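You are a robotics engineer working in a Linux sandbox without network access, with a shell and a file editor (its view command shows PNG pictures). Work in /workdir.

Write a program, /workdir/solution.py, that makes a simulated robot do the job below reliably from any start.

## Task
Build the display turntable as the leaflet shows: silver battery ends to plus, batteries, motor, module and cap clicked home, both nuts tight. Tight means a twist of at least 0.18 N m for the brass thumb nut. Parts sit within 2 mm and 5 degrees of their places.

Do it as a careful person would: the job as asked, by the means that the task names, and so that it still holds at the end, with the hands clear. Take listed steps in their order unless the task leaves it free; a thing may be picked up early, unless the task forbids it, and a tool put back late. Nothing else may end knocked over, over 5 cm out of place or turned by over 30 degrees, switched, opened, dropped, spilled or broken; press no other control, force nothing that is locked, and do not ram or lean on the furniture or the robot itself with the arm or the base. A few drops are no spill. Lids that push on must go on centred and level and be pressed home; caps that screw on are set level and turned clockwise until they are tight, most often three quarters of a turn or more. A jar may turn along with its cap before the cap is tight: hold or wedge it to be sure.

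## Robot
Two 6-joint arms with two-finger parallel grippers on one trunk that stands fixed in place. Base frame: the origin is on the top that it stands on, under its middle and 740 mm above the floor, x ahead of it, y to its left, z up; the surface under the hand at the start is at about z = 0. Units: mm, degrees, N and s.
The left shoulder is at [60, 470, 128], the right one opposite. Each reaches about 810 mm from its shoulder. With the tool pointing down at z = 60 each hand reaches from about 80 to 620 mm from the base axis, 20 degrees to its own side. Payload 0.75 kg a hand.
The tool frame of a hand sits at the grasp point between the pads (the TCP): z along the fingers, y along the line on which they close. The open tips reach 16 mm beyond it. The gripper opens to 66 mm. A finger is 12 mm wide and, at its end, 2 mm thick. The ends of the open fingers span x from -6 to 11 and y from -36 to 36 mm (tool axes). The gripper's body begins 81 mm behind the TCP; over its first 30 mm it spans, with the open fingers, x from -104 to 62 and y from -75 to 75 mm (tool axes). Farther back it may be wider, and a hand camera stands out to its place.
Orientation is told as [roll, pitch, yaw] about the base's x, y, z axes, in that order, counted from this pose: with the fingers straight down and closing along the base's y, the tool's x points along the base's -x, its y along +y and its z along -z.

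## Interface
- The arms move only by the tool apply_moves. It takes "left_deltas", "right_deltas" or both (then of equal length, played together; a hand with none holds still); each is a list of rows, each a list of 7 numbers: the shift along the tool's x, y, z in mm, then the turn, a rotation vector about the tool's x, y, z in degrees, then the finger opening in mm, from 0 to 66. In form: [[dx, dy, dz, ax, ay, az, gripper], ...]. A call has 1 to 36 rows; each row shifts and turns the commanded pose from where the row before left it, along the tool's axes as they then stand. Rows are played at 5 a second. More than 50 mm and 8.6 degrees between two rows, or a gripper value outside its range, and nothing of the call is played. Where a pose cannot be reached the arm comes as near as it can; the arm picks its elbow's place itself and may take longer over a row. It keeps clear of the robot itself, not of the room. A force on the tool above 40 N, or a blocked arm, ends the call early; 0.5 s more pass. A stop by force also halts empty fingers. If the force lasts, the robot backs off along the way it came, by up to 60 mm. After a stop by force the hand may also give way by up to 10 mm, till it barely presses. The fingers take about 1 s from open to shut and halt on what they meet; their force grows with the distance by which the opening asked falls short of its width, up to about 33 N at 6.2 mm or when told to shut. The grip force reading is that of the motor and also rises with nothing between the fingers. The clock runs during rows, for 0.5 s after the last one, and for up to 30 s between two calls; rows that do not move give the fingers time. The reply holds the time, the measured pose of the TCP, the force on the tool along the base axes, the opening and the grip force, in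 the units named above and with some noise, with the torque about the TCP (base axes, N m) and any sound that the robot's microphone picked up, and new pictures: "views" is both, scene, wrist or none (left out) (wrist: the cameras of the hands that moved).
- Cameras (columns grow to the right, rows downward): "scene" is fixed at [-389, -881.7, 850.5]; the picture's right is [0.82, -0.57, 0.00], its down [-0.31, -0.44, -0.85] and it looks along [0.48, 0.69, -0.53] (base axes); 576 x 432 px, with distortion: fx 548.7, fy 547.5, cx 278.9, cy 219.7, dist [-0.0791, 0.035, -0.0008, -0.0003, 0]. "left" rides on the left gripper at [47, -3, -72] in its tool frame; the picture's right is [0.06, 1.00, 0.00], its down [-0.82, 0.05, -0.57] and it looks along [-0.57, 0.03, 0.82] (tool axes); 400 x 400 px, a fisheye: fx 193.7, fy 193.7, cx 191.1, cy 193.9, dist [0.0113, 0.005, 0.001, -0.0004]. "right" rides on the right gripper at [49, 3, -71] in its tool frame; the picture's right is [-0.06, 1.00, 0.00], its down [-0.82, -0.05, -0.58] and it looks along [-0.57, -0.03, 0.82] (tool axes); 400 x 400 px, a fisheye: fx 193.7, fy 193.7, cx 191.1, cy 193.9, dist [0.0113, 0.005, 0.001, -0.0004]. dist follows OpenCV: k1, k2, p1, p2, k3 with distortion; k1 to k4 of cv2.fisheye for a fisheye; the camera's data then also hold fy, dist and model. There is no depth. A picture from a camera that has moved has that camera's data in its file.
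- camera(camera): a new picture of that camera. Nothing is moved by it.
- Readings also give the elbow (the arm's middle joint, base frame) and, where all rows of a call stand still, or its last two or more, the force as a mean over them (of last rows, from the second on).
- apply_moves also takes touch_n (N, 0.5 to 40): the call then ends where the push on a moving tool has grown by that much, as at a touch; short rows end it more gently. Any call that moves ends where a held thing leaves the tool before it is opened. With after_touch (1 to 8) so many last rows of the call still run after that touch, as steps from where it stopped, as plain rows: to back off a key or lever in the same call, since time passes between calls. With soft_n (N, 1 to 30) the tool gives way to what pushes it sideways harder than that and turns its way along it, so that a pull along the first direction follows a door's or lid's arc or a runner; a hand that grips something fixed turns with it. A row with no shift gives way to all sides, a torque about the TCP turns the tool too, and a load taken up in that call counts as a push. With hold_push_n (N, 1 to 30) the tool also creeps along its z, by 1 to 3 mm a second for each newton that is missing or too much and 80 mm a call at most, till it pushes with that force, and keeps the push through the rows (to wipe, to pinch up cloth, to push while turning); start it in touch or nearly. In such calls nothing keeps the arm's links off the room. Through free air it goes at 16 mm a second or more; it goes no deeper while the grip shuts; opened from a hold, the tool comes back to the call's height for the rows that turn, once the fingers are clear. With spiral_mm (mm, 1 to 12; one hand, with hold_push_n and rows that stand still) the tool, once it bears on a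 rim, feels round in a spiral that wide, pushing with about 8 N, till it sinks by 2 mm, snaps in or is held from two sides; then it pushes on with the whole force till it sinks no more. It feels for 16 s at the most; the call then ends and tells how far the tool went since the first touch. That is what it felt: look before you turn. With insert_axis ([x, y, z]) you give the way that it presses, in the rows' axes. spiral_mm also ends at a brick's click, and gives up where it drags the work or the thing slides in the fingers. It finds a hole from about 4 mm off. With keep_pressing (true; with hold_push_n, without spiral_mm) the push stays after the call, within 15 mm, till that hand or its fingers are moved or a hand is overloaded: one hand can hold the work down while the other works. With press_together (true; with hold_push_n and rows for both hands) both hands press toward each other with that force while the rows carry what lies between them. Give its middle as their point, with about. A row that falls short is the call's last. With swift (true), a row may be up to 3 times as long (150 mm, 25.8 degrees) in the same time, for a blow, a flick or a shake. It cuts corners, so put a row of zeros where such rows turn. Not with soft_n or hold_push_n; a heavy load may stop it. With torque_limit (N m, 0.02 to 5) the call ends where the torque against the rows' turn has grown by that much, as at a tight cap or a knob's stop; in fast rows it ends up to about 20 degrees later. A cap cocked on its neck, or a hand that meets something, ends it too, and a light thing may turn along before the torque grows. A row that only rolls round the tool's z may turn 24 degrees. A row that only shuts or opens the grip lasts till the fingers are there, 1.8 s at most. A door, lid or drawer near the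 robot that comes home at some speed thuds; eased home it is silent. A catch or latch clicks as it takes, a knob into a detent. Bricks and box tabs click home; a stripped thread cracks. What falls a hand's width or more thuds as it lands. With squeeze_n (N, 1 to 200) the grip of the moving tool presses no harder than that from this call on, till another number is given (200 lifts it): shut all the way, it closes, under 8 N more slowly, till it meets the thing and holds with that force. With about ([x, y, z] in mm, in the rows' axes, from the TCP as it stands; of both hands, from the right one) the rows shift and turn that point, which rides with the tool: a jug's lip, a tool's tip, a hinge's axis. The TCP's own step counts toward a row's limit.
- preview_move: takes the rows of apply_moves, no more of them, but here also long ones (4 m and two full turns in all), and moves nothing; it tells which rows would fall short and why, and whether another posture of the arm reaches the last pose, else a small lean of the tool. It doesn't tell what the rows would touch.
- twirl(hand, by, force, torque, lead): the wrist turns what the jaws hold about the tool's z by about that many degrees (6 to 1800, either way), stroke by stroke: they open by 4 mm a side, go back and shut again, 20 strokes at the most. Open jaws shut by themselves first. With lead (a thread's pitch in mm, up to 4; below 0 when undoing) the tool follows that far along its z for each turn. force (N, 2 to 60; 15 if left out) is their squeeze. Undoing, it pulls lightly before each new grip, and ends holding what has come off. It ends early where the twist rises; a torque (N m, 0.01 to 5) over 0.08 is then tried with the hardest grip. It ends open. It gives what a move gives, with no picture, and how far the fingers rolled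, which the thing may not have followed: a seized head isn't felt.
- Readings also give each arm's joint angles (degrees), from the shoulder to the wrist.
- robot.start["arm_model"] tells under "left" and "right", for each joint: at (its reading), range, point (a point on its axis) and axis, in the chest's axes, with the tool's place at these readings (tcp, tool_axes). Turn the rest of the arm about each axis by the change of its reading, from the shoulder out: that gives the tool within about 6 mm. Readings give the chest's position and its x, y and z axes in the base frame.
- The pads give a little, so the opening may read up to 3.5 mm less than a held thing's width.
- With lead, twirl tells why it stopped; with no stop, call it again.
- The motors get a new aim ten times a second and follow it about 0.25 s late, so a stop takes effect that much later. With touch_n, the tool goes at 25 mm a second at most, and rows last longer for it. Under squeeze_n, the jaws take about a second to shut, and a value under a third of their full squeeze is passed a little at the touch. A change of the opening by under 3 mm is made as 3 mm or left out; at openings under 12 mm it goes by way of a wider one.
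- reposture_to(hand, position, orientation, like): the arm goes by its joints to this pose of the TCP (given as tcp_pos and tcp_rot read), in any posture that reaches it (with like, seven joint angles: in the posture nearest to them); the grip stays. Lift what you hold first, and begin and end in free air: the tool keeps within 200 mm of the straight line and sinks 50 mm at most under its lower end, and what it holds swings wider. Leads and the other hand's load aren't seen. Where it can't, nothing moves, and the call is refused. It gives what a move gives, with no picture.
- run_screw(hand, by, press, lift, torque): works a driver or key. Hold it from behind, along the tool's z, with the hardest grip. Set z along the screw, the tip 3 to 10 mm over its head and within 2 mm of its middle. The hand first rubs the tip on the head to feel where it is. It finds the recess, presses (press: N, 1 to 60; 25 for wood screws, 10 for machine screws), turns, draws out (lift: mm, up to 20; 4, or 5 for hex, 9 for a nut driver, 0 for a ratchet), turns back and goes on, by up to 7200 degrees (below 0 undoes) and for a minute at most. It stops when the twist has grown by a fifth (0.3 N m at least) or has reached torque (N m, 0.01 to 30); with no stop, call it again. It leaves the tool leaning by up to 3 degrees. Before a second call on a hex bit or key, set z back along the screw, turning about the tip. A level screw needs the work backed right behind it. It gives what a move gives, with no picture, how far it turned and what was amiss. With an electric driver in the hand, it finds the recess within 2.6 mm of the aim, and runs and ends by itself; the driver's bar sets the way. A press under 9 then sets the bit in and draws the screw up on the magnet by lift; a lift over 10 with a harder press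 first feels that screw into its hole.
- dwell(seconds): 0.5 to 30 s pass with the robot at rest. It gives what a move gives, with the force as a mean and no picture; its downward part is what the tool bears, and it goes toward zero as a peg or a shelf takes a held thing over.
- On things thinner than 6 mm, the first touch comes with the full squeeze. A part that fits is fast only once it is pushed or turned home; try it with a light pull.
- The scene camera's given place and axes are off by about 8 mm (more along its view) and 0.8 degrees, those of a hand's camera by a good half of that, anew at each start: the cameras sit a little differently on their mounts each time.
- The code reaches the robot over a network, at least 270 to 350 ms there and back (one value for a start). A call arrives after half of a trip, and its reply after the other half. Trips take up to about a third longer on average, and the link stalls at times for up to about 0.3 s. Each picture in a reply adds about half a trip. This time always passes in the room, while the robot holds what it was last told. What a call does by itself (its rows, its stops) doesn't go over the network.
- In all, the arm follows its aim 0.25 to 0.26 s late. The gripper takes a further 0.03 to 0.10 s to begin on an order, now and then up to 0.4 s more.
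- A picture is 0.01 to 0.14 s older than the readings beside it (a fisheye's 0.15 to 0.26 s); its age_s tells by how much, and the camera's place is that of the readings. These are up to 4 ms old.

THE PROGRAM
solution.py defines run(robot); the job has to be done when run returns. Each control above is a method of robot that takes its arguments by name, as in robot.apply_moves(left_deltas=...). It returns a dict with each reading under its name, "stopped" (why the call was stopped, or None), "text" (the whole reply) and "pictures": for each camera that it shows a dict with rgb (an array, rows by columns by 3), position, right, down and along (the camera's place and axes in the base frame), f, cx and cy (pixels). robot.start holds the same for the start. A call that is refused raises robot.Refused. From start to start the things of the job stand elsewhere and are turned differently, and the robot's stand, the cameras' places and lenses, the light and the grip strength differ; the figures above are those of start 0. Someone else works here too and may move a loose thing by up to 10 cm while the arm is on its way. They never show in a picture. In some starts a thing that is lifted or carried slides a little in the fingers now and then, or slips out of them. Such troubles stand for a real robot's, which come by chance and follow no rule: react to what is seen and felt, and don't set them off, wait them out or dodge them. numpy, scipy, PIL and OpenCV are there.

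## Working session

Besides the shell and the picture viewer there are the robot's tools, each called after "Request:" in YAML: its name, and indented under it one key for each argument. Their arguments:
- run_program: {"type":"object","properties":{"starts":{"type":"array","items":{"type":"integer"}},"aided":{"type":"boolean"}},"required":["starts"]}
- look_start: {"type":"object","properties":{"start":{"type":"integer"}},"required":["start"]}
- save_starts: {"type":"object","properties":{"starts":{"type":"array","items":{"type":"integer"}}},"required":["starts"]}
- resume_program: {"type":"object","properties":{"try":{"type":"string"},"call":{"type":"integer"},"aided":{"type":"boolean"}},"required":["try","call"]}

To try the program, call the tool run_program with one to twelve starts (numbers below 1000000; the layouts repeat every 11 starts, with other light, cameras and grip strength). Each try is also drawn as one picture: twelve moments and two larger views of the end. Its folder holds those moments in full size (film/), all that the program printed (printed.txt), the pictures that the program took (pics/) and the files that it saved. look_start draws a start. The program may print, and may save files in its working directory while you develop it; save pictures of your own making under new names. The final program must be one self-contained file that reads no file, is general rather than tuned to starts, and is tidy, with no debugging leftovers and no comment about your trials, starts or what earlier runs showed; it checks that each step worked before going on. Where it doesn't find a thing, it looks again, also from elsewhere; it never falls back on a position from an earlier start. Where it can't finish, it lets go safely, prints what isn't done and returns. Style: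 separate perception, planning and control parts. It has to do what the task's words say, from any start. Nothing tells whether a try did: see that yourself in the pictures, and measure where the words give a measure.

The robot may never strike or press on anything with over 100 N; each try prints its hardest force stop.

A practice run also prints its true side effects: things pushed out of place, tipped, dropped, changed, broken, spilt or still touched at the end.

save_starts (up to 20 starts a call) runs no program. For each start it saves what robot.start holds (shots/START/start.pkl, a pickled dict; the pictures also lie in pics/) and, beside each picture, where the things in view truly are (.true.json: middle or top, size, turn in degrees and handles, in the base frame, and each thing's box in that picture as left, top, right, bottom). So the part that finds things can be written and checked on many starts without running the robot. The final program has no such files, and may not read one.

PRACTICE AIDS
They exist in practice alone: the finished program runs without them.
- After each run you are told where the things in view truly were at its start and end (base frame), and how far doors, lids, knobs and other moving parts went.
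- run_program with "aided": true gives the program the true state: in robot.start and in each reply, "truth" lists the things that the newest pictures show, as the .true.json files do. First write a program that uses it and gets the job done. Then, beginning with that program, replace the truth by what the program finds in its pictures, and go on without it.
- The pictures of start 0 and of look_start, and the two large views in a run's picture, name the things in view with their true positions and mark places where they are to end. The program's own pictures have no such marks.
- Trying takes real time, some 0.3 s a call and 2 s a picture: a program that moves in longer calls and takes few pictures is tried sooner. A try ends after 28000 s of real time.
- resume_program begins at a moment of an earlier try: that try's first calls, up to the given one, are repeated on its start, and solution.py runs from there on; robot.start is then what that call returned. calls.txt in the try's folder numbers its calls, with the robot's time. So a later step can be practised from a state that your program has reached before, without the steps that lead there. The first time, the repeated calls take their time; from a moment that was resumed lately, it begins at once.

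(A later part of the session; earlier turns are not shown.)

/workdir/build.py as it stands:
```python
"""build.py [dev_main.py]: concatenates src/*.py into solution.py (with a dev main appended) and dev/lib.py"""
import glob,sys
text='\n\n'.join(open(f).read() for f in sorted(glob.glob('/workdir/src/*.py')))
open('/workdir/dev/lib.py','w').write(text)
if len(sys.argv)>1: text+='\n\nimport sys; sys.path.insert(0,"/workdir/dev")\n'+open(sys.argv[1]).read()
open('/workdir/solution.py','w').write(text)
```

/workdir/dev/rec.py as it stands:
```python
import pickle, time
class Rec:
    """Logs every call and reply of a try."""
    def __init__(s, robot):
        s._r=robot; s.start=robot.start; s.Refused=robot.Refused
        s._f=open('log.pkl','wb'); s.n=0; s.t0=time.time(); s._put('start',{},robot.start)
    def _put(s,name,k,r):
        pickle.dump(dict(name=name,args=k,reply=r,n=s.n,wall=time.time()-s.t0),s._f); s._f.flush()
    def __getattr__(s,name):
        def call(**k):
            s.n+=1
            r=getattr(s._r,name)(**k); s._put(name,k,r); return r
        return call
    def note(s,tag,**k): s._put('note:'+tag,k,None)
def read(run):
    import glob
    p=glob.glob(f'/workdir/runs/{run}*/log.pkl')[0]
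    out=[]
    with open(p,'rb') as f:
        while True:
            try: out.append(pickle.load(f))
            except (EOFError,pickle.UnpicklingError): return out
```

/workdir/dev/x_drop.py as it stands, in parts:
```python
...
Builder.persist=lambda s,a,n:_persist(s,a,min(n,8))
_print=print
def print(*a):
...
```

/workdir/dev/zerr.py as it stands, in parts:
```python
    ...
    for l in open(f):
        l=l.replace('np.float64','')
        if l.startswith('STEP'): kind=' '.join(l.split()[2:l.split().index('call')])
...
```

```bash
cd /workdir; python3 - <<'E'
s=open('dev/x_drop.py').read(); s=s[:s.index('_print=print')]; open('dev/x_drop.py','w').write(s)
E
cat dev/m_full.py dev/x_drop.py > dev/m_drop.py; python3 build.py dev/m_drop.py; tail -5 solution.py; rm -rf runs/044_*
```

```text
            self.workplace.built.append(Part(k,self.workplace.chassis@seat)); TR[0]=0
        self.steps.pop(0)
Builder.build=build
_persist=Builder.persist
Builder.persist=lambda s,a,n:_persist(s,a,min(n,8))
```

Request:
run_program:
  starts: [91,92,93,94,95,96,97,98,99,100,101]
  aided: true

```text
start 91: the program ran to its end; ended at 2311 s after 1589 calls; force stops 0; side effects: none; picture: runs/045_start91/film.png
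truly, at the start (base frame, mm): white gear middle [213.0, -395.0, 17.0], turned -90.0 degrees; yellow gear middle [207.0, -180.0, 17.0], turned 25.0 degrees; blue gear middle [235.0, -311.0, 17.0], turned -5.0 degrees; red drive gear middle [477.0, -430.0, 36.0], turned 32.0 degrees; clear top plate middle [433.0, 306.0, 18.0], turned -171.0 degrees; steel ball middle [433.0, 192.0, 17.0], turned 55.0 degrees; steel ball middle [203.0, 112.0, 17.0], turned -179.0 degrees; steel ball middle [401.0, 193.0, 17.0], turned -162.0 degrees; black platter middle [368.0, -265.0, 19.0], turned -90.0 degrees; green battery middle [229.0, 351.0, 17.0], turned -179.0 degrees; green battery middle [191.0, 273.0, 19.0], turned 27.0 degrees; brass thumb nut middle [308.0, 148.0, 17.0], turned 23.0 degrees; brass thumb nut middle [273.0, 104.0, 17.0], turned -87.0 degrees; round motor middle [222.0, 172.0, 22.0], turned 51.0 degrees; speed module middle [174.0, 72.0, 19.0], turned -123.0 degrees; silver centre cap middle [332.0, -388.0, 17.0], turned 36.0 degrees
truly, at the end (base frame, mm): white gear middle [284.0, -80.0, 47.0], turned -60.0 degrees; yellow gear middle [312.0, -95.0, 52.0], turned 27.0 degrees; red drive gear middle [313.0, -40.0, 84.0], turned 91.0 degrees; clear top plate middle [313.0, -40.0, 76.0], turned -90.0 degrees; steel ball middle [287.0, -84.0, 80.0], turned 23.0 degrees; steel ball middle [366.0, -39.0, 80.0], turned 163.0 degrees; steel ball middle [287.0, 6.0, 80.0], turned -178.0 degrees; black platter middle [313.0, -40.0, 95.0], turned -91.0 degrees; brass thumb nut middle [255.0, 38.0, 79.0], turned -3.0 degrees; brass thumb nut middle [370.0, -119.0, 79.0], turned 9.0 degrees; silver centre cap middle [313.0, -40.0, 111.0], turned 81.0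 degrees; yellow paint bottle middle [331.0, -744.0, 41.0], turned -90.0 degrees; small colour cup middle [389.0, -744.0, 24.0], turned -90.0 degrees; needle oil bottle middle [275.0, -744.0, 31.0], turned -90.0 degrees; green paint bottle middle [331.0, -802.0, 41.0], turned -90.0 degrees; turntable chassis middle [313.0, -40.0, 47.0], turned -90.0 degrees
Trying again: dropped.
Trying again: dropped.
Trying again: the yellow gear has moved.
Trying again: the yellow gear is not where it was seen.
Trying again: dropped.
Trying again: dropped.
Trying again: dropped.

start 92: the program ran to its end; ended at 2322 s after 1135 calls; force stops 0; side effects: none; picture: runs/045_start92/film.png
truly, at the start (base frame, mm): white gear middle [349.0, -186.0, 17.0], turned -80.0 degrees; yellow gear middle [168.0, -155.0, 17.0], turned -155.0 degrees; blue gear middle [226.0, -228.0, 17.0], turned -72.0 degrees; red drive gear middle [317.0, -301.0, 39.0], turned 100.0 degrees; clear top plate middle [373.0, 335.0, 18.0], turned -90.0 degrees; steel ball middle [267.0, 452.0, 17.0], turned -16.0 degrees; steel ball middle [163.0, 95.0, 17.0], turned 37.0 degrees; steel ball middle [239.0, 294.0, 17.0], turned -116.0 degrees; black platter middle [451.0, -330.0, 19.0], turned 169.0 degrees; green battery middle [164.0, 203.0, 17.0], turned 9.0 degrees; green battery middle [134.0, 153.0, 7.0], turned -92.0 degrees; brass thumb nut middle [242.0, 185.0, 17.0], turned -114.0 degrees; brass thumb nut middle [187.0, -8.0, 17.0], turned -134.0 degrees; round motor middle [188.0, 346.0, 22.0], turned 131.0 degrees; speed module middle [212.0, 467.0, 16.0], turned 78.0 degrees; silver centre cap middle [451.0, -197.0, 17.0], turned -35.0 degrees
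truly, at the end (base frame, mm): white gear middle [284.0, 20.0, 47.0], turned -63.0 degrees; yellow gear middle [311.0, 5.0, 52.0], turned -170.0 degrees; red drive gear middle [312.0, 60.0, 84.0], turned 137.0 degrees; clear top plate middle [312.0, 59.0, 76.0], turned -91.0 degrees; steel ball middle [288.0, 104.0, 80.0], turned -62.0 degrees; steel ball middle [286.0, 14.0, 80.0], turned 47.0 degrees; steel ball middle [365.0, 58.0, 80.0], turned -146.0 degrees; black platter middle [312.0, 60.0, 95.0], turned -133.0 degrees; brass thumb nut middle [255.0, 138.0, 79.0], turned -126.0 degrees; brass thumb nut middle [370.0, -19.0, 79.0], turned -140.0 degrees; round motor middle [276.0, 50.0, 33.0], turned 143.0 degrees; silver centre cap middle [312.0, 60.0, 111.0], turned -19.0 degrees; yellow paint bottle middle [331.0, -644.0, 41.0], turned -90.0 degrees; small colour cup middle [389.0, -644.0, 24.0], turned -90.0 degrees; needle oil bottle middle [275.0, -644.0, 31.0], turned -90.0 degrees; green paint bottle middle [331.0, -702.0, 41.0], turned -90.0 degrees
Trying again: dropped.
Trying again: dropped.
Trying again: dropped.
Trying again: dropped.
Trying again: dropped.

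start 93: the program ran to its end; ended at 2410 s after 1420 calls; force stops 0; side effects: none; picture: runs/045_start93/film.png
truly, at the start (base frame, mm): white gear middle [243.0, -73.0, 17.0], turned -168.0 degrees; yellow gear middle [208.0, -146.0, 15.0], turned -131.0 degrees; blue gear middle [337.0, -271.0, 17.0], turned -20.0 degrees; red drive gear middle [351.0, -141.0, 39.0], turned -39.0 degrees; clear top plate middle [460.0, 339.0, 18.0], turned 178.0 degrees; steel ball middle [260.0, 63.0, 17.0], turned -13.0 degrees; steel ball middle [314.0, 145.0, 17.0], turned 155.0 degrees; steel ball middle [346.0, 161.0, 17.0], turned 14.0 degrees; black platter middle [505.0, -367.0, 19.0], turned 18.0 degrees; green battery middle [280.0, 284.0, 17.0], turned -148.0 degrees; green battery middle [214.0, 396.0, 17.0], turned -137.0 degrees; brass thumb nut middle [237.0, 263.0, 17.0], turned -41.0 degrees; brass thumb nut middle [214.0, 159.0, 17.0], turned 102.0 degrees; round motor middle [250.0, 100.0, 22.0], turned -91.0 degrees; speed module middle [278.0, 423.0, 9.0], turned -3.0 degrees; silver centre cap middle [265.0, -400.0, 11.0], turned -20.0 degrees
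truly, at the end (base frame, mm): white gear middle [334.0, -29.0, 47.0], turned -169.0 degrees; yellow gear middle [361.0, -44.0, 52.0], turned 120.0 degrees; red drive gear middle [362.0, 10.0, 84.0], turned -22.0 degrees; clear top plate middle [362.0, 10.0, 76.0], turned -90.0 degrees; steel ball middle [336.0, -35.0, 80.0], turned -60.0 degrees; steel ball middle [336.0, 56.0, 80.0], turned 168.0 degrees; steel ball middle [414.0, 10.0, 80.0], turned -16.0 degrees; black platter middle [362.0, 11.0, 95.0], turned 68.0 degrees; brass thumb nut middle [419.0, -68.0, 79.0], turned -137.0 degrees; brass thumb nut middle [305.0, 89.0, 79.0], turned 66.0 degrees; silver centre cap middle [362.0, 10.0, 111.0], turned 126.0 degrees; yellow paint bottle middle [381.0, -694.0, 41.0], turned -90.0 degrees; needle oil bottle middle [325.0, -694.0, 31.0], turned -90.0 degrees; small colour cup middle [439.0, -694.0, 24.0], turned -90.0 degrees; green paint bottle middle [381.0, -752.0, 41.0], turned -90.0 degrees; cleaner bottle middle [381.0, -810.0, 44.0], turned -90.0 degrees
Trying again: dropped.
Trying again: dropped.
Trying again: dropped.
Trying again: dropped.
Trying again: dropped.

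start 94: the program ran to its end; ended at 2445 s after 1605 calls; force stops 0; side effects: none; picture: runs/045_start94/film.png
truly, at the start (base frame, mm): white gear middle [205.0, -433.0, 17.0], turned 127.0 degrees; yellow gear middle [234.0, -191.0, 17.0], turned 45.0 degrees; blue gear middle [213.0, -310.0, 17.0], turned -90.0 degrees; red drive gear middle [342.0, -391.0, 39.0], turned -25.0 degrees; clear top plate middle [373.0, 235.0, 18.0], turned -90.0 degrees; steel ball middle [278.0, 359.0, 17.0], turned -75.0 degrees; steel ball middle [168.0, 334.0, 17.0], turned 150.0 degrees; steel ball middle [152.0, -33.0, 7.0], turned 77.0 degrees; black platter middle [368.0, -265.0, 19.0], turned -90.0 degrees; green battery middle [209.0, 267.0, 17.0], turned 175.0 degrees; green battery middle [225.0, 334.0, 17.0], turned 92.0 degrees; brass thumb nut middle [305.0, 97.0, 17.0], turned -41.0 degrees; brass thumb nut middle [200.0, -119.0, 17.0], turned 120.0 degrees; round motor middle [185.0, 88.0, 22.0], turned 16.0 degrees; speed module middle [179.0, 174.0, 19.0], turned 167.0 degrees; silver centre cap middle [457.0, -413.0, 17.0], turned 50.0 degrees
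truly, at the end (base frame, mm): white gear middle [284.0, -79.0, 47.0], turned 172.0 degrees; yellow gear middle [312.0, -94.0, 52.0], turned 42.0 degrees; red drive gear middle [313.0, -39.0, 84.0], turned 21.0 degrees; clear top plate middle [313.0, -40.0, 76.0], turned -90.0 degrees; steel ball middle [289.0, 5.0, 80.0], turned -104.0 degrees; steel ball middle [287.0, -85.0, 80.0], turned 29.0 degrees; steel ball middle [366.0, -41.0, 80.0], turned 135.0 degrees; black platter middle [313.0, -39.0, 95.0], turned -69.0 degrees; brass thumb nut middle [255.0, 38.0, 79.0], turned -74.0 degrees; brass thumb nut middle [371.0, -118.0, 79.0], turned 114.0 degrees; silver centre cap middle [313.0, -39.0, 111.0], turned 94.0 degrees; yellow paint bottle middle [331.0, -744.0, 41.0], turned -90.0 degrees; needle oil bottle middle [275.0, -744.0, 31.0], turned -90.0 degrees; small colour cup middle [389.0, -744.0, 24.0], turned -90.0 degrees; green paint bottle middle [331.0, -802.0, 41.0], turned -90.0 degrees
Trying again: dropped.
Trying again: dropped.
Trying again: dropped.
Trying again: the nut has moved.
Trying again: the nut is not where it was seen.
Trying again: dropped.
Trying again: dropped.

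start 95: the program ran to its end; ended at 2467 s after 1139 calls; force stops 0; side effects: none; picture: runs/045_start95/film.png
truly, at the start (base frame, mm): white gear middle [270.0, -298.0, 15.0], turned -121.0 degrees; yellow gear middle [224.0, -137.0, 17.0], turned -127.0 degrees; blue gear middle [257.0, -219.0, 17.0], turned -113.0 degrees; red drive gear middle [401.0, -243.0, 39.0], turned 79.0 degrees; clear top plate middle [493.0, 419.0, 18.0], turned -173.0 degrees; steel ball middle [252.0, 285.0, 17.0], turned 171.0 degrees; steel ball middle [220.0, 277.0, 17.0], turned 20.0 degrees; steel ball middle [240.0, 30.0, 17.0], turned 88.0 degrees; black platter middle [418.0, -115.0, 19.0], turned -90.0 degrees; green battery middle [304.0, 552.0, 7.0], turned -148.0 degrees; green battery middle [309.0, 425.0, 17.0], turned -6.0 degrees; brass thumb nut middle [220.0, 323.0, 17.0], turned -65.0 degrees; brass thumb nut middle [278.0, -47.0, 17.0], turned -43.0 degrees; round motor middle [219.0, 453.0, 22.0], turned 105.0 degrees; speed module middle [361.0, 249.0, 19.0], turned -105.0 degrees; silver centre cap middle [496.0, -242.0, 17.0], turned -69.0 degrees
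truly, at the end (base frame, mm): yellow gear middle [361.0, 56.0, 52.0], turned -128.0 degrees; clear top plate middle [363.0, 111.0, 76.0], turned -90.0 degrees; black platter middle [363.0, 110.0, 95.0], turned -115.0 degrees; brass thumb nut middle [305.0, 188.0, 79.0], turned -82.0 degrees; brass thumb nut middle [421.0, 32.0, 79.0], turned -53.0 degrees; silver centre cap middle [363.0, 110.0, 111.0], turned 13.0 degrees; yellow paint bottle middle [381.0, -594.0, 41.0], turned -90.0 degrees; needle oil bottle middle [325.0, -594.0, 31.0], turned -90.0 degrees; small colour cup middle [439.0, -594.0, 24.0], turned -90.0 degrees; green paint bottle middle [381.0, -652.0, 41.0], turned -90.0 degrees; cleaner bottle middle [381.0, -710.0, 44.0], turned -90.0 degrees; airbrush middle [317.0, -720.0, 17.0], turned -90.0 degrees; airbrush project board middle [461.0, -710.0, 5.0], turned -90.0 degrees; red paint bottle middle [381.0, -768.0, 41.0], turned -90.0 degrees; turntable chassis middle [363.0, 110.0, 47.0], turned -90.0 degrees; turntable project board middle [363.0, 110.0, 7.0], turned -90.0 degrees
Trying again: dropped.
Trying again: dropped.
Trying again: dropped.
Trying again: the left arm stopped: stopped in row 5 (left hand): the held thing left the tool; the commanded pose is now the measured one.
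Trying again: dropped.
Trying again: the ball has moved.
Trying again: dropped.

start 96: the program ran to its end; ended at 2784 s after 1350 calls; force stops 0; side effects: none; picture: runs/045_start96/film.png
truly, at the start (base frame, mm): white gear middle [286.0, -273.0, 17.0], turned 76.0 degrees; yellow gear middle [202.0, -33.0, 14.0], turned 154.0 degrees; blue gear middle [508.0, -254.0, 17.0], turned -112.0 degrees; red drive gear middle [382.0, -266.0, 39.0], turned 158.0 degrees; clear top plate middle [496.0, 440.0, 18.0], turned 3.0 degrees; steel ball middle [235.0, 426.0, 17.0], turned 172.0 degrees; steel ball middle [113.0, 144.0, 7.0], turned -82.0 degrees; steel ball middle [206.0, 240.0, 7.0], turned 117.0 degrees; black platter middle [347.0, -72.0, 19.0], turned 88.0 degrees; green battery middle [325.0, 249.0, 17.0], turned 3.0 degrees; green battery middle [251.0, 567.0, 7.0], turned 168.0 degrees; brass thumb nut middle [217.0, 186.0, 17.0], turned 124.0 degrees; brass thumb nut middle [285.0, 370.0, 17.0], turned -91.0 degrees; round motor middle [258.0, 259.0, 22.0], turned 104.0 degrees; speed module middle [228.0, 315.0, 19.0], turned -50.0 degrees; silver centre cap middle [271.0, -208.0, 17.0], turned -104.0 degrees
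truly, at the end (base frame, mm): yellow gear middle [361.0, 56.0, 52.0], turned 49.0 degrees; clear top plate middle [362.0, 110.0, 76.0], turned -90.0 degrees; black platter middle [363.0, 110.0, 95.0], turned 52.0 degrees; brass thumb nut middle [305.0, 188.0, 79.0], turned 109.0 degrees; brass thumb nut middle [421.0, 32.0, 79.0], turned -130.0 degrees; silver centre cap middle [363.0, 110.0, 111.0], turned -59.0 degrees; yellow paint bottle middle [381.0, -594.0, 41.0], turned -90.0 degrees; needle oil bottle middle [325.0, -594.0, 31.0], turned -90.0 degrees; small colour cup middle [439.0, -594.0, 24.0], turned -90.0 degrees; green paint bottle middle [381.0, -652.0, 41.0], turned -90.0 degrees; cleaner bottle middle [381.0, -710.0, 44.0], turned -90.0 degrees; airbrush middle [318.0, -720.0, 17.0], turned -90.0 degrees; airbrush project board middle [461.0, -710.0, 5.0], turned -90.0 degrees; red paint bottle middle [381.0, -768.0, 41.0], turned -90.0 degrees; turntable chassis middle [363.0, 110.0, 47.0], turned -90.0 degrees; turntable project board middle [363.0, 110.0, 7.0], turned -90.0 degrees
Trying again: dropped.
Trying again: dropped.
Trying again: the red gear has moved.
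Trying again: the red gear is not where it was seen.
Trying again: dropped.
Trying again: dropped.
Trying again: dropped.
Trying again: the platter does not go into its place.

start 97: the program ran to its end; ended at 3335 s after 1649 calls; force stops 2, the hardest at 51 N; side effects: none; picture: runs/045_start97/film.png
truly, at the start (base frame, mm): white gear middle [284.0, -236.0, 17.0], turned 71.0 degrees; yellow gear middle [240.0, 6.0, 17.0], turned 96.0 degrees; blue gear middle [226.0, -135.0, 17.0], turned 89.0 degrees; red drive gear middle [356.0, -302.0, 37.0], turned 174.0 degrees; clear top plate middle [423.0, 385.0, 18.0], turned -90.0 degrees; steel ball middle [335.0, 241.0, 17.0], turned 148.0 degrees; steel ball middle [204.0, 87.0, 7.0], turned -14.0 degrees; steel ball middle [301.0, 235.0, 17.0], turned 162.0 degrees; black platter middle [418.0, -115.0, 19.0], turned -90.0 degrees; green battery middle [325.0, 470.0, 17.0], turned -81.0 degrees; green battery middle [223.0, 292.0, 17.0], turned 152.0 degrees; brass thumb nut middle [311.0, -20.0, 17.0], turned 33.0 degrees; brass thumb nut middle [205.0, 202.0, 12.0], turned 66.0 degrees; round motor middle [233.0, 354.0, 22.0], turned 126.0 degrees; speed module middle [207.0, 438.0, 16.0], turned -44.0 degrees; silver centre cap middle [434.0, -278.0, 17.0], turned -104.0 degrees
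truly, at the end (base frame, mm): white gear middle [269.0, 233.0, 48.0], turned 25.0 degrees; yellow gear middle [270.0, 202.0, 52.0], turned 38.0 degrees; blue gear middle [301.0, 198.0, 57.0], turned 55.0 degrees; red drive gear middle [318.0, 228.0, 85.0], turned 145.0 degrees; clear top plate middle [450.0, 303.0, 57.0], turned -46.0 degrees; steel ball middle [496.0, 447.0, 17.0], turned 126.0 degrees; steel ball middle [168.0, -8.0, 7.0], turned -89.0 degrees; steel ball middle [662.0, 575.0, 7.0], turned 143.0 degrees; black platter middle [418.0, -115.0, 18.0], turned -90.0 degrees; green battery middle [379.0, 244.0, 31.0], turned -150.0 degrees; green battery middle [360.0, 277.0, 32.0], turned -150.0 degrees; brass thumb nut middle [420.0, 33.0, 16.0], turned 120.0 degrees; brass thumb nut middle [420.0, 34.0, 29.0], turned 33.0 degrees; round motor middle [290.0, 255.0, 33.0], turned 165.0 degrees; speed module middle [362.0, 192.0, 28.0], turned -150.0 degrees; silver centre cap middle [434.0, -278.0, 16.0], turned -104.0 degrees
Trying again: dropped.
Trying again: dropped.
Trying again: dropped.
Trying again: the top plate does not go into its place.
Trying again: dropped.
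Trying again: the nut has not stayed in its seat.
Trying again: the chassis is not where it was.
Trying again: the left arm stopped: stopped in row 28 (left hand): the force on the tool passed its limit at 40 N (the readings are from after the stop); the commanded pose is now the measured one.
Trying again: the chassis is not where it was.
Trying again: the chassis is not where it was.
Trying again: the chassis is not where it was.
Trying again: the chassis is not where it was.
FAILED nut
Trying again: the nut has not stayed in its seat.
Trying again: the left arm finds no clear way to [183.  -6.  52.].
Trying again: the nut has not stayed in its seat.
Trying again: no way to grip the nut is free.
Trying again: no way to grip the nut is free.
Trying again: no way to grip the nut is free.
FAILED nut
Trying again: the ball is not where it was seen.
Trying again: the chassis is not where it was.
Trying again: the ball has moved.
Trying again: the ball is not where it was seen.
Trying again: the left arm stopped: stopped in row 3 (left hand): the force on the tool passed its limit at 51 N (the readings are from after the stop); the commanded pose is now the measured one.
Trying again: the chassis is not where it was.
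Trying again: the chassis is not where it was.
Trying again: the fingers do not get down to the ball.
FAILED ball
Stopped: the fingers do not get down to the ball.
Not done: ball, ball, ball, platter, cap

start 98: the program ran to its end; ended at 2218 s after 1060 calls; force stops 0; side effects: none; picture: runs/045_start98/film.png
truly, at the start (base frame, mm): white gear middle [266.0, -382.0, 17.0], turned -93.0 degrees; yellow gear middle [181.0, -132.0, 17.0], turned -110.0 degrees; blue gear middle [171.0, -275.0, 17.0], turned -70.0 degrees; red drive gear middle [358.0, -399.0, 39.0], turned -70.0 degrees; clear top plate middle [360.0, 353.0, 18.0], turned 95.0 degrees; steel ball middle [438.0, 225.0, 17.0], turned -40.0 degrees; steel ball middle [270.0, 102.0, 17.0], turned 60.0 degrees; steel ball middle [232.0, 105.0, 17.0], turned 135.0 degrees; black platter middle [388.0, -279.0, 19.0], turned -179.0 degrees; green battery middle [211.0, 161.0, 17.0], turned 38.0 degrees; green battery middle [375.0, 206.0, 17.0], turned -89.0 degrees; brass thumb nut middle [165.0, 32.0, 17.0], turned -82.0 degrees; brass thumb nut middle [245.0, -262.0, 17.0], turned -60.0 degrees; round motor middle [309.0, 154.0, 22.0], turned 24.0 degrees; speed module middle [154.0, 197.0, 15.0], turned 169.0 degrees; silver centre cap middle [434.0, -413.0, 17.0], turned 171.0 degrees
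truly, at the end (base frame, mm): white gear middle [283.0, -76.0, 47.0], turned -63.0 degrees; yellow gear middle [310.0, -91.0, 52.0], turned -127.0 degrees; red drive gear middle [312.0, -37.0, 84.0], turned -25.0 degrees; clear top plate middle [312.0, -37.0, 76.0], turned -91.0 degrees; steel ball middle [286.0, 9.0, 80.0], turned -73.0 degrees; steel ball middle [364.0, -38.0, 80.0], turned 58.0 degrees; steel ball middle [286.0, -82.0, 80.0], turned 133.0 degrees; black platter middle [312.0, -37.0, 95.0], turned -113.0 degrees; brass thumb nut middle [255.0, 42.0, 79.0], turned -94.0 degrees; brass thumb nut middle [369.0, -116.0, 79.0], turned -105.0 degrees; silver centre cap middle [312.0, -37.0, 111.0], turned -146.0 degrees; yellow paint bottle middle [331.0, -744.0, 41.0], turned -90.0 degrees; small colour cup middle [389.0, -744.0, 24.0], turned -90.0 degrees; needle oil bottle middle [275.0, -744.0, 31.0], turned -90.0 degrees; green paint bottle middle [331.0, -802.0, 41.0], turned -90.0 degrees
Trying again: dropped.
Trying again: dropped.
Trying again: dropped.
Trying again: dropped.
Trying again: dropped.

start 99: the program ran to its end; ended at 2669 s after 1194 calls; force stops 0; side effects: none; picture: runs/045_start99/film.png
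truly, at the start (base frame, mm): white gear middle [213.0, -245.0, 17.0], turned -90.0 degrees; yellow gear middle [210.0, -42.0, 17.0], turned 170.0 degrees; blue gear middle [283.0, -176.0, 17.0], turned 153.0 degrees; red drive gear middle [288.0, -263.0, 39.0], turned -123.0 degrees; clear top plate middle [373.0, 385.0, 18.0], turned -90.0 degrees; steel ball middle [249.0, 297.0, 17.0], turned 125.0 degrees; steel ball middle [262.0, 229.0, 17.0], turned -174.0 degrees; steel ball middle [180.0, 25.0, 17.0], turned -162.0 degrees; black platter middle [468.0, -258.0, 18.0], turned -87.0 degrees; green battery middle [209.0, 522.0, 7.0], turned -12.0 degrees; green battery middle [189.0, 285.0, 17.0], turned -1.0 degrees; brass thumb nut middle [241.0, 411.0, 17.0], turned -171.0 degrees; brass thumb nut middle [183.0, 188.0, 17.0], turned -92.0 degrees; round motor middle [224.0, 340.0, 22.0], turned 77.0 degrees; speed module middle [158.0, 120.0, 17.0], turned -134.0 degrees; silver centre cap middle [476.0, -141.0, 11.0], turned 87.0 degrees
truly, at the end (base frame, mm): red drive gear middle [312.0, 110.0, 84.0], turned -78.0 degrees; clear top plate middle [313.0, 111.0, 76.0], turned -90.0 degrees; black platter middle [312.0, 110.0, 95.0], turned -75.0 degrees; brass thumb nut middle [254.0, 188.0, 79.0], turned 105.0 degrees; brass thumb nut middle [371.0, 33.0, 79.0], turned -113.0 degrees; silver centre cap middle [474.0, -128.0, 11.0], turned 6.0 degrees; yellow paint bottle middle [331.0, -594.0, 41.0], turned -90.0 degrees; needle oil bottle middle [275.0, -594.0, 31.0], turned -90.0 degrees; small colour cup middle [389.0, -594.0, 24.0], turned -90.0 degrees; green paint bottle middle [331.0, -652.0, 41.0], turned -90.0 degrees; cleaner bottle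 middle [331.0, -710.0, 44.0], turned -90.0 degrees; airbrush middle [268.0, -720.0, 17.0], turned -90.0 degrees; airbrush project board middle [411.0, -710.0, 5.0], turned -90.0 degrees; red paint bottle middle [331.0, -768.0, 41.0], turned -90.0 degrees; airbrush caddy middle [502.0, -710.0, 21.0], turned -90.0 degrees; turntable chassis middle [313.0, 110.0, 47.0], turned -90.0 degrees
Trying again: the battery is not where it was seen.
Trying again: dropped.
Trying again: the left arm stopped: stopped in row 2 (left hand): the held thing left the tool; the commanded pose is now the measured one.
Trying again: dropped.
Trying again: dropped.
Trying again: dropped.
Trying again: the ball is not where it was seen.
Trying again: dropped.
Trying again: no way to grip the cap is free.
Trying again: no way to grip the cap is free.
Trying again: no way to grip the cap is free.
Trying again: no way to grip the cap is free.
Trying again: no way to grip the cap is free.
Trying again: no way to grip the cap is free.
Trying again: no way to grip the cap is free.
Trying again: no way to grip the cap is free.
FAILED cap

start 100: the program ran to its end; ended at 2476 s after 1079 calls; force stops 0; side effects: none; picture: runs/045_start100/film.png
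truly, at the start (base frame, mm): white gear middle [517.0, -288.0, 16.0], turned 86.0 degrees; yellow gear middle [225.0, -63.0, 17.0], turned 19.0 degrees; blue gear middle [228.0, -137.0, 17.0], turned -9.0 degrees; red drive gear middle [382.0, -257.0, 39.0], turned -45.0 degrees; clear top plate middle [423.0, 385.0, 18.0], turned -90.0 degrees; steel ball middle [202.0, 93.0, 7.0], turned 99.0 degrees; steel ball middle [246.0, 240.0, 17.0], turned -90.0 degrees; steel ball middle [238.0, 303.0, 17.0], turned 110.0 degrees; black platter middle [418.0, -115.0, 19.0], turned -90.0 degrees; green battery middle [308.0, 249.0, 17.0], turned 150.0 degrees; green battery middle [203.0, 197.0, 7.0], turned -88.0 degrees; brass thumb nut middle [257.0, 140.0, 17.0], turned -126.0 degrees; brass thumb nut middle [288.0, -100.0, 17.0], turned 127.0 degrees; round motor middle [247.0, 410.0, 22.0], turned -13.0 degrees; speed module middle [241.0, 18.0, 19.0], turned 39.0 degrees; silver centre cap middle [319.0, -154.0, 17.0], turned 151.0 degrees
truly, at the end (base frame, mm): yellow gear middle [361.0, 56.0, 52.0], turned 37.0 degrees; clear top plate middle [363.0, 110.0, 76.0], turned -90.0 degrees; black platter middle [363.0, 110.0, 95.0], turned 32.0 degrees; green battery middle [203.0, 197.0, 7.0], turned -88.0 degrees; brass thumb nut middle [305.0, 188.0, 79.0], turned -18.0 degrees; brass thumb nut middle [420.0, 32.0, 79.0], turned 118.0 degrees; silver centre cap middle [362.0, 111.0, 111.0], turned -134.0 degrees; yellow paint bottle middle [381.0, -594.0, 41.0], turned -90.0 degrees; needle oil bottle middle [325.0, -594.0, 31.0], turned -90.0 degrees; small colour cup middle [439.0, -594.0, 24.0], turned -90.0 degrees; green paint bottle middle [381.0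, -652.0, 41.0], turned -90.0 degrees; cleaner bottle middle [381.0, -710.0, 44.0], turned -90.0 degrees; airbrush middle [317.0, -720.0, 17.0], turned -90.0 degrees; airbrush project board middle [461.0, -710.0, 5.0], turned -90.0 degrees; red paint bottle middle [381.0, -768.0, 41.0], turned -90.0 degrees; turntable chassis middle [363.0, 110.0, 47.0], turned -90.0 degrees
Trying again: no way to grip the battery is free.
Trying again: dropped.
Trying again: no way to grip the battery is free.
Trying again: no way to grip the battery is free.
Trying again: no way to grip the battery is free.
Trying again: no way to grip the battery is free.
Trying again: no way to grip the battery is free.
Trying again: no way to grip the battery is free.
Trying again: no way to grip the battery is free.
Trying again: no way to grip the battery is free.
FAILED battery
Trying again: dropped.
Trying again: dropped.
Trying again: dropped.
Trying again: dropped.

start 101: the program ran to its end; ended at 2816 s after 1432 calls; force stops 0; side effects: none; picture: runs/045_start101/film.png
truly, at the start (base frame, mm): white gear middle [272.0, -208.0, 17.0], turned -14.0 degrees; yellow gear middle [217.0, -131.0, 17.0], turned 87.0 degrees; blue gear middle [443.0, -332.0, 17.0], turned 150.0 degrees; red drive gear middle [358.0, -348.0, 39.0], turned -90.0 degrees; clear top plate middle [423.0, 285.0, 18.0], turned -90.0 degrees; steel ball middle [302.0, 315.0, 17.0], turned -150.0 degrees; steel ball middle [247.0, 137.0, 17.0], turned 128.0 degrees; black platter middle [418.0, -215.0, 19.0], turned -90.0 degrees; green battery middle [248.0, 458.0, 7.0], turned -1.0 degrees; green battery middle [255.0, 355.0, 17.0], turned -90.0 degrees; brass thumb nut middle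 [206.0, 75.0, 11.0], turned -21.0 degrees; brass thumb nut middle [205.0, -209.0, 11.0], turned 115.0 degrees; round motor middle [286.0, 229.0, 22.0], turned -134.0 degrees; speed module middle [383.0, 417.0, 16.0], turned 77.0 degrees; silver centre cap middle [501.0, -401.0, 11.0], turned 76.0 degrees; turntable chassis middle [363.0, 10.0, 47.0], turned -90.0 degrees
truly, at the end (base frame, mm): white gear middle [334.0, -30.0, 47.0], turned -6.0 degrees; yellow gear middle [361.0, -45.0, 52.0], turned 85.0 degrees; red drive gear middle [362.0, 10.0, 84.0], turned -44.0 degrees; clear top plate middle [361.0, 10.0, 76.0], turned -90.0 degrees; steel ball middle [335.0, -35.0, 80.0], turned 180.0 degrees; steel ball middle [335.0, 55.0, 80.0], turned 127.0 degrees; steel ball middle [414.0, 10.0, 80.0], turned -64.0 degrees; black platter middle [362.0, 10.0, 95.0], turned -44.0 degrees; brass thumb nut middle [420.0, -68.0, 79.0], turned -112.0 degrees; brass thumb nut middle [304.0, 88.0, 79.0], turned -83.0 degrees; silver centre cap middle [362.0, 10.0, 111.0], turned -153.0 degrees; yellow paint bottle middle [381.0, -694.0, 41.0], turned -90.0 degrees; needle oil bottle middle [325.0, -694.0, 31.0], turned -90.0 degrees; small colour cup middle [439.0, -694.0, 24.0], turned -90.0 degrees; green paint bottle middle [381.0, -752.0, 41.0], turned -90.0 degrees; cleaner bottle middle [381.0, -810.0, 44.0], turned -90.0 degrees
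Trying again: dropped.
Trying again: dropped.
Trying again: the left arm stopped: stopped in row 21 (left hand): the held thing left the tool; the commanded pose is now the measured one.
Trying again: the white gear does not go into its place.
Trying again: dropped.
Trying again: dropped.
Trying again: dropped.
```

```bash
cd /workdir; awk '/^STEP 8/{f=1} f' runs/045_start97/out.txt | grep -v "glide\|push \|track\|miss\|closed\|inhand" | sed 's/np.float64//g' | cut -c1-230 | head -70
```

```text
STEP 8 top plate call 598 sim 1204.70 wall 895.78 cpu 88.32
  inspect left [('top plate', [431.7, 399.0, 9.7], 0, (0.71))]
PLAN top plate left 0.03 (0.0, 40) None
DROP top plate 5 17
  !! 615 ['heard: thud'] [437.47 284.95 147.5 ] 0.00
TROUBLE dropped
LOST top plate [437.47 284.95 147.5 ] [ 61.68 161.83   0.17]
  inspect left [('top plate', [433.6, 373.3, 9.6], 0, (0.72))]
PLAN top plate left 0.02 (0.0, 40) None
    pic 635 held [-0.23 -0.08 20.28] tilt 0.44 w 39.40 [([362.0, 112.0, 145.0], 0)] ERR left top plate| -0.26 0.00 0.32 0.23 -0.13
  at [-0.33 -0.38 16.13]
  down 13.63 
    pic 659 held [-0.23 -0.08 20.28] tilt 0.49 w 39.40 [([364.0, 109.0, 142.0], 0)] ERR left top plate| -0.23 0.62 -0.58 0.52 0.42
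  at [ 0.61  0.07 15.21]
  down 13.95 
    pic 682 held [-0.23 -0.08 20.28] tilt 0.08 w 39.40 [([364.0, 109.0, 144.0], 0)] ERR left top plate| 0.05 0.64 0.38 0.28 0.57
  at [-0.42  0.11 17.05]
  down 14.05 
    pic 705 held [-0.23 -0.08 20.28] tilt 0.05 w 39.40 [([363.0, 108.0, 145.0], 0)] ERR left top plate| 0.07 0.80 0.20 0.35 0.72
  at [-0.35  0.29 15.73]
  down 7.07 
  SLID [-0.47 -0.63  0.06 -3.95  2.43  0.32]
    pic 734 held [ 0.55  0.   20.23] tilt 4.64 w 39.40 [([363.0, 113.0, 159.0], 5)] ERR left top plate| 0.18 0.08 0.34 -0.12 0.16
    pic 735 held [ 0.55  0.   20.23] tilt 0.90 w 39.40 [([366.0, 110.0, 138.0], 1)] ERR left top plate| 0.39 0.11 0.42 -0.28 0.30
  at [-0.41 -0.28 16.36]
  down 14.18 
    pic 758 held [ 0.55  0.   20.23] tilt 0.42 w 39.40 [([364.0, 110.0, 141.0], 0)] ERR left top plate| -0.35 0.21 -0.12 0.41 -0.01
  at [-0.3   0.18 16.47]
  down 7.37 
  SLID [ 0.41  0.65 -0.07  3.71 -2.23  0.05]
    pic 787 held [-0.21 -0.02 20.35] tilt 3.96 w 39.40 [([362.0, 111.0, 155.0], 4)] ERR left top plate| -0.02 0.19 -0.01 0.11 0.15
    pic 788 held [-0.21 -0.02 20.35] tilt 0.45 w 39.40 [([359.0, 109.0, 147.0], 0)] ERR left top plate| -0.68 0.51 0.18 0.85 0.09
  at [ 0.03  0.33 16.9 ]
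  down 7.01 
  SLID [-0.44 -0.65  0.12 -3.79  2.34  0.22]
    pic 816 held [ 0.58  0.02 20.24] tilt 4.88 w 39.40 [([364.0, 112.0, 155.0], 5)] ERR left top plate| -0.19 0.22 0.10 0.28 0.09
    pic 817 held [ 0.58  0.02 20.24] tilt 0.74 w 39.40 [([365.0, 108.0, 139.0], 1)] ERR left top plate| 0.53 0.84 0.18 -0.02 0.99
  at [-0.82  0.04 16.86]
  down 7.62 
TROUBLE the top plate does not go into its place
    pic 845 held [ 0.58  0.02 20.24] tilt 0.94 w 39.40 [([427.0, 356.0, 50.0], 5)] 
  inspect left [('top plate', [434.1, 372.2, 9.3], 0, (0.73))]
PLAN top plate left 0.02 (0.0, 40) None
    pic 878 held [ 1.62 -0.12 19.75] tilt 0.24 w 39.40 [([364.0, 113.0, 146.0], 0)] ERR left top plate| -0.50 0.61 0.63 0.74 0.27
  at [-0.03 -0.02 16.15]
  down 13.79 
    pic 902 held [ 1.62 -0.12 19.75] tilt 0.29 w 39.40 [([363.0, 110.0, 142.0], 1)] ERR left top plate| -0.08 0.13 0.24 0.13 0.08
  at [-0.5   0.39 15.31]
  down -0.09 
  seated [-0.76  0.42 -0.29  0.06 -0.41 -0.5 ] 0.65 1.00 716
STEP 9 nut call 936 sim 1735.60 wall 1301.32 cpu 105.83
  inspect left [('nut', [331.1, -9.7, 9.7], 0, (0.76))]
  ends [13.13 11.6 ]
PLAN nut left 0.76 (0.0, 26) None
DROP nut 6 18
TROUBLE dropped
LOST nut [337.54  72.52 119.28] [-43.83 -47.23   0.17]
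  strays [([346.0, 75.0, 17.0], 22, (0.0)), ([349.0, 77.0, 32.0], 135, (0.0)), ([341.0, 78.0, 16.0], 25, (0.0))]
  inspect left [('nut', [222.9, 209.2, 5.3], 43, (0.61)), ('ball', [222.7, 92.6, -0.2], 0, (0.43)), ('ball', [314.3, 246.1, 11.1], 0, (0.42))]
  ends [11.62  9.38]
PLAN nut left 4.65 (14.0, 26) None
    pic 973 held [-0.65  0.17 20.05] tilt 0.50 w 24.30 [([302.0, 188.0, 117.0], 2)] 
  chassis [ 0.19 -0.52  0.35 -0.   -0.01  0.69] 0.53 186
  post [0. 0. 0.] 0.00 0
  at [-0.62  0.63 12.52]
  down 9.53 
    pic 985 held [-0.65  0.17 20.05] tilt 0.43 w 24.30 [([302.0, 187.0, 117.0], 2)] 
  chassis [-0.23 -0.24  0.2  -0.03  0.    0.75] 0.54 184
  post [0. 0. 0.] 0.00 0
  at [-0.12  0.16 11.22]
```

View /workdir/runs/045_start97/film.png

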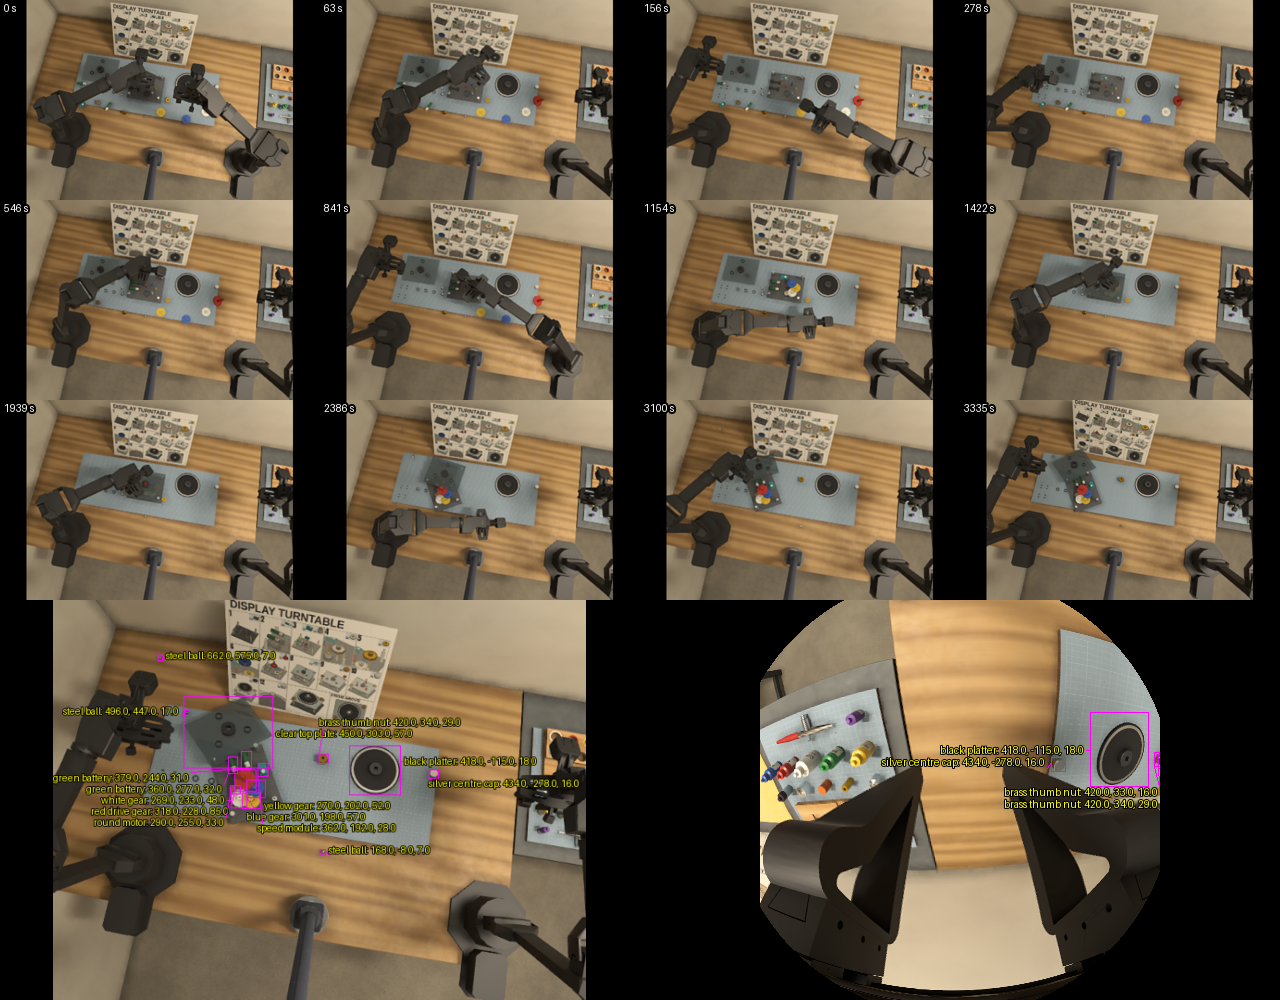

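```bash
cd /workdir; awk '/^STEP 9/{f=1} f' runs/045_start97/out.txt | grep -v "glide\|push \|miss\|inhand" | sed 's/np.float64//g' | cut -c1-230 | sed -n 1,90p
```

```text
STEP 9 nut call 936 sim 1735.60 wall 1301.32 cpu 105.83
  inspect left [('nut', [331.1, -9.7, 9.7], 0, (0.76))]
  ends [13.13 11.6 ]
PLAN nut left 0.76 (0.0, 26) None
  track [-0.4  -0.03 -0.18 -0.04  0.16  0.  ] 0.66 0.66 97
  track [-0.23  0.17 -0.21  0.23  0.17  0.  ] 0.71 0.71 98
  closed 24.80 [-1.78  2.94  3.79]
DROP nut 6 18
TROUBLE dropped
LOST nut [337.54  72.52 119.28] [-43.83 -47.23   0.17]
  strays [([346.0, 75.0, 17.0], 22, (0.0)), ([349.0, 77.0, 32.0], 135, (0.0)), ([341.0, 78.0, 16.0], 25, (0.0))]
  inspect left [('nut', [222.9, 209.2, 5.3], 43, (0.61)), ('ball', [222.7, 92.6, -0.2], 0, (0.43)), ('ball', [314.3, 246.1, 11.1], 0, (0.42))]
  ends [11.62  9.38]
PLAN nut left 4.65 (14.0, 26) None
  track [ 0.01 -0.47  0.13  0.03  0.   -0.  ] 0.68 0.68 67
  track [-0.06  0.22  0.12 -0.02 -0.55  0.  ] 0.58 0.58 93
  closed 24.30 [0.42 0.15 4.8 ]
    pic 973 held [-0.65  0.17 20.05] tilt 0.50 w 24.30 [([302.0, 188.0, 117.0], 2)] 
  chassis [ 0.19 -0.52  0.35 -0.   -0.01  0.69] 0.53 186
  post [0. 0. 0.] 0.00 0
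  at [-0.62  0.63 12.52]
  down 9.53 
    pic 985 held [-0.65  0.17 20.05] tilt 0.43 w 24.30 [([302.0, 187.0, 117.0], 2)] 
  chassis [-0.23 -0.24  0.2  -0.03  0.    0.75] 0.54 184
  post [0. 0. 0.] 0.00 0
  at [-0.12  0.16 11.22]
  down 9.20 
    pic 997 held [-0.65  0.17 20.05] tilt 0.27 w 24.30 [([302.0, 186.0, 118.0], 2)] 
  chassis [-0.27 -0.36  0.46 -0.02  0.01 -0.38] 0.56 185
  post [0. 0. 0.] 0.00 0
  at [ 0.17 -0.82 12.77]
  down 8.57 
    pic 1009 held [-0.65  0.17 20.05] tilt 0.01 w 24.30 [([303.0, 187.0, 116.0], 1)] 
  chassis [-0.42 -0.03  0.33 -0.02 -0.   -0.01] 0.55 184
  post [0. 0. 0.] 0.00 0
  at [-0.   -0.23 11.42]
  down 8.51 
    pic 1022 held [-0.65  0.17 20.05] tilt 0.33 w 24.30 [([302.0, 186.0, 116.0], 2)] 
  chassis [-0.04 -0.58  0.3  -0.04  0.01 -0.2 ] 0.56 186
  post [0. 0. 0.] 0.00 0
  at [ 0.22  0.02 12.55]
  down 7.85 
    pic 1035 held [-0.65  0.17 20.05] tilt 0.53 w 24.30 [([303.0, 187.0, 119.0], 2)] 
  chassis [-0.05  0.5   0.21 -0.01 -0.02  0.03] 0.56 185
  post [0. 0. 0.] 0.00 0
  at [-0.39  0.16 12.11]
  down 7.89 
    pic 1048 held [-0.65  0.17 20.05] tilt 0.42 w 24.30 [([302.0, 186.0, 116.0], 2)] 
  chassis [-0.6  -0.47  0.56 -0.04  0.01 -0.37] 0.59 187
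  post [0. 0. 0.] 0.00 0
  at [-0.46  0.84 11.96]
  down 7.16 
    pic 1062 held [-0.65  0.17 20.05] tilt 0.40 w 24.30 [([303.0, 189.0, 120.0], 2)] 
  chassis [-0.19 -0.33  0.4   0.06 -0.05  0.06] 0.60 183
  post [0. 0. 0.] 0.00 0
  at [ 0.7  -0.12 11.86]
  down 6.87 
  chassis [ 1.27  1.93 -1.04  0.01  0.05 -0.67] 0.60 576
  seated [ 1.21 -1.85  9.88 -1.43  0.36 -0.  ] 0.11 0.98 195
  chassis [ 0.49  0.06 -0.57 -0.06 -0.03  0.05] 0.59 566
  seated [-3.42  3.06  6.05 -0.17  0.09 -0.  ] 0.11 0.98 193
  chassis [-0.27 -0.06 -0.14 -0.03  0.    0.1 ] 0.61 582
  seated [ 1.49 -1.28  9.73 -1.22 -0.36  0.  ] 0.10 0.98 193
NOT SEATED?
  strays [([314.0, 192.0, 86.0], 90, (0.42)), ([314.0, 192.0, 86.0], 90, (0.42)), ([315.0, 192.0, 86.0], 90, (0.42))]
TROUBLE the nut has not stayed in its seat
  inspect left [('nut', [332.0, 10.1, 8.4], 0, (0.74))]
  ends [12.83 11.43]
PLAN nut left 7.43 (13.0, 26) None
  tight travel 83.82 [340.09   2.19 110.68] [331.86   5.71  74.28] 410.24 7.82 6.82
  track [-0.25  0.16 -0.19 -0.24 -0.07 -0.  ] 0.68 0.68 94
  track [ 0.2  -0.01 -0.12  0.02 -0.16  0.  ] 0.46 0.46 93
  track [-0.04 -0.25 -0.12 -0.07 -0.22 -0.  ] 0.44 0.44 94
  closed 24.30 [-1.83  4.19  0.7 ]
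  tight travel 41.54 [331.73   6.29  56.05] [316.49 195.83 126.51] 244.34 3.01 5.26
    pic 1111 held [-1.09  0.17 18.89] tilt 5.62 w 24.60 [([293.0, 156.0, 142.0], 5)] ERR left nut| -42.10 82.48 -2.48 23.09 -89.68
  chassis [ 1.85 -0.56  0.11  0.01 -0.    0.42] 0.06 294
TROUBLE the chassis is not where it was
    pic 1112 held [-1.09  0.17 18.89] tilt 0.75 w 24.30 [([171.0, -5.0, 39.0], 1)] 
  inspect left [('nut', [187.3, -4.2, -0.5], 0, (0.77)), ('ball', [220.9, 94.7, -0.0], 0, (0.61))]
  ends [12.89 11.58]
PLAN nut left 1.52 (0.0, 26) None
  track [ 0.08  0.25 -0.17 -0.04  0.2   0.  ] 0.67 0.67 97
  track [-0.12 -0.14 -0.13  0.15  0.22  0.  ] 0.73 0.73 97
  closed 24.30 [-1.    3.6   3.32]
  !! 1143 ['stopped in row 28 (left hand): the force on the tool passed its limit at 40 N (the readings are from after the stop); the commanded pose is now the measured one'] [283.92 139.97 164.92] 24.30
TROUBLE the left arm stopped: stopped in row 28 (left hand): the force on the tool passed its limit at 40 N (the readings are from after the stop); the commanded pose is now the measured one
    pic 1145 held [ 1.15  0.   18.95] tilt 0.34 w 24.30 [([171.0, -3.0, 38.0], 1)] 
  inspect left [('nut', [185.9, 0.1, -0.0], 0, (0.68)), ('ball', [221.0, 94.7, -0.2], 0, (0.7))]
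  ends [11.75 10.  ]
```

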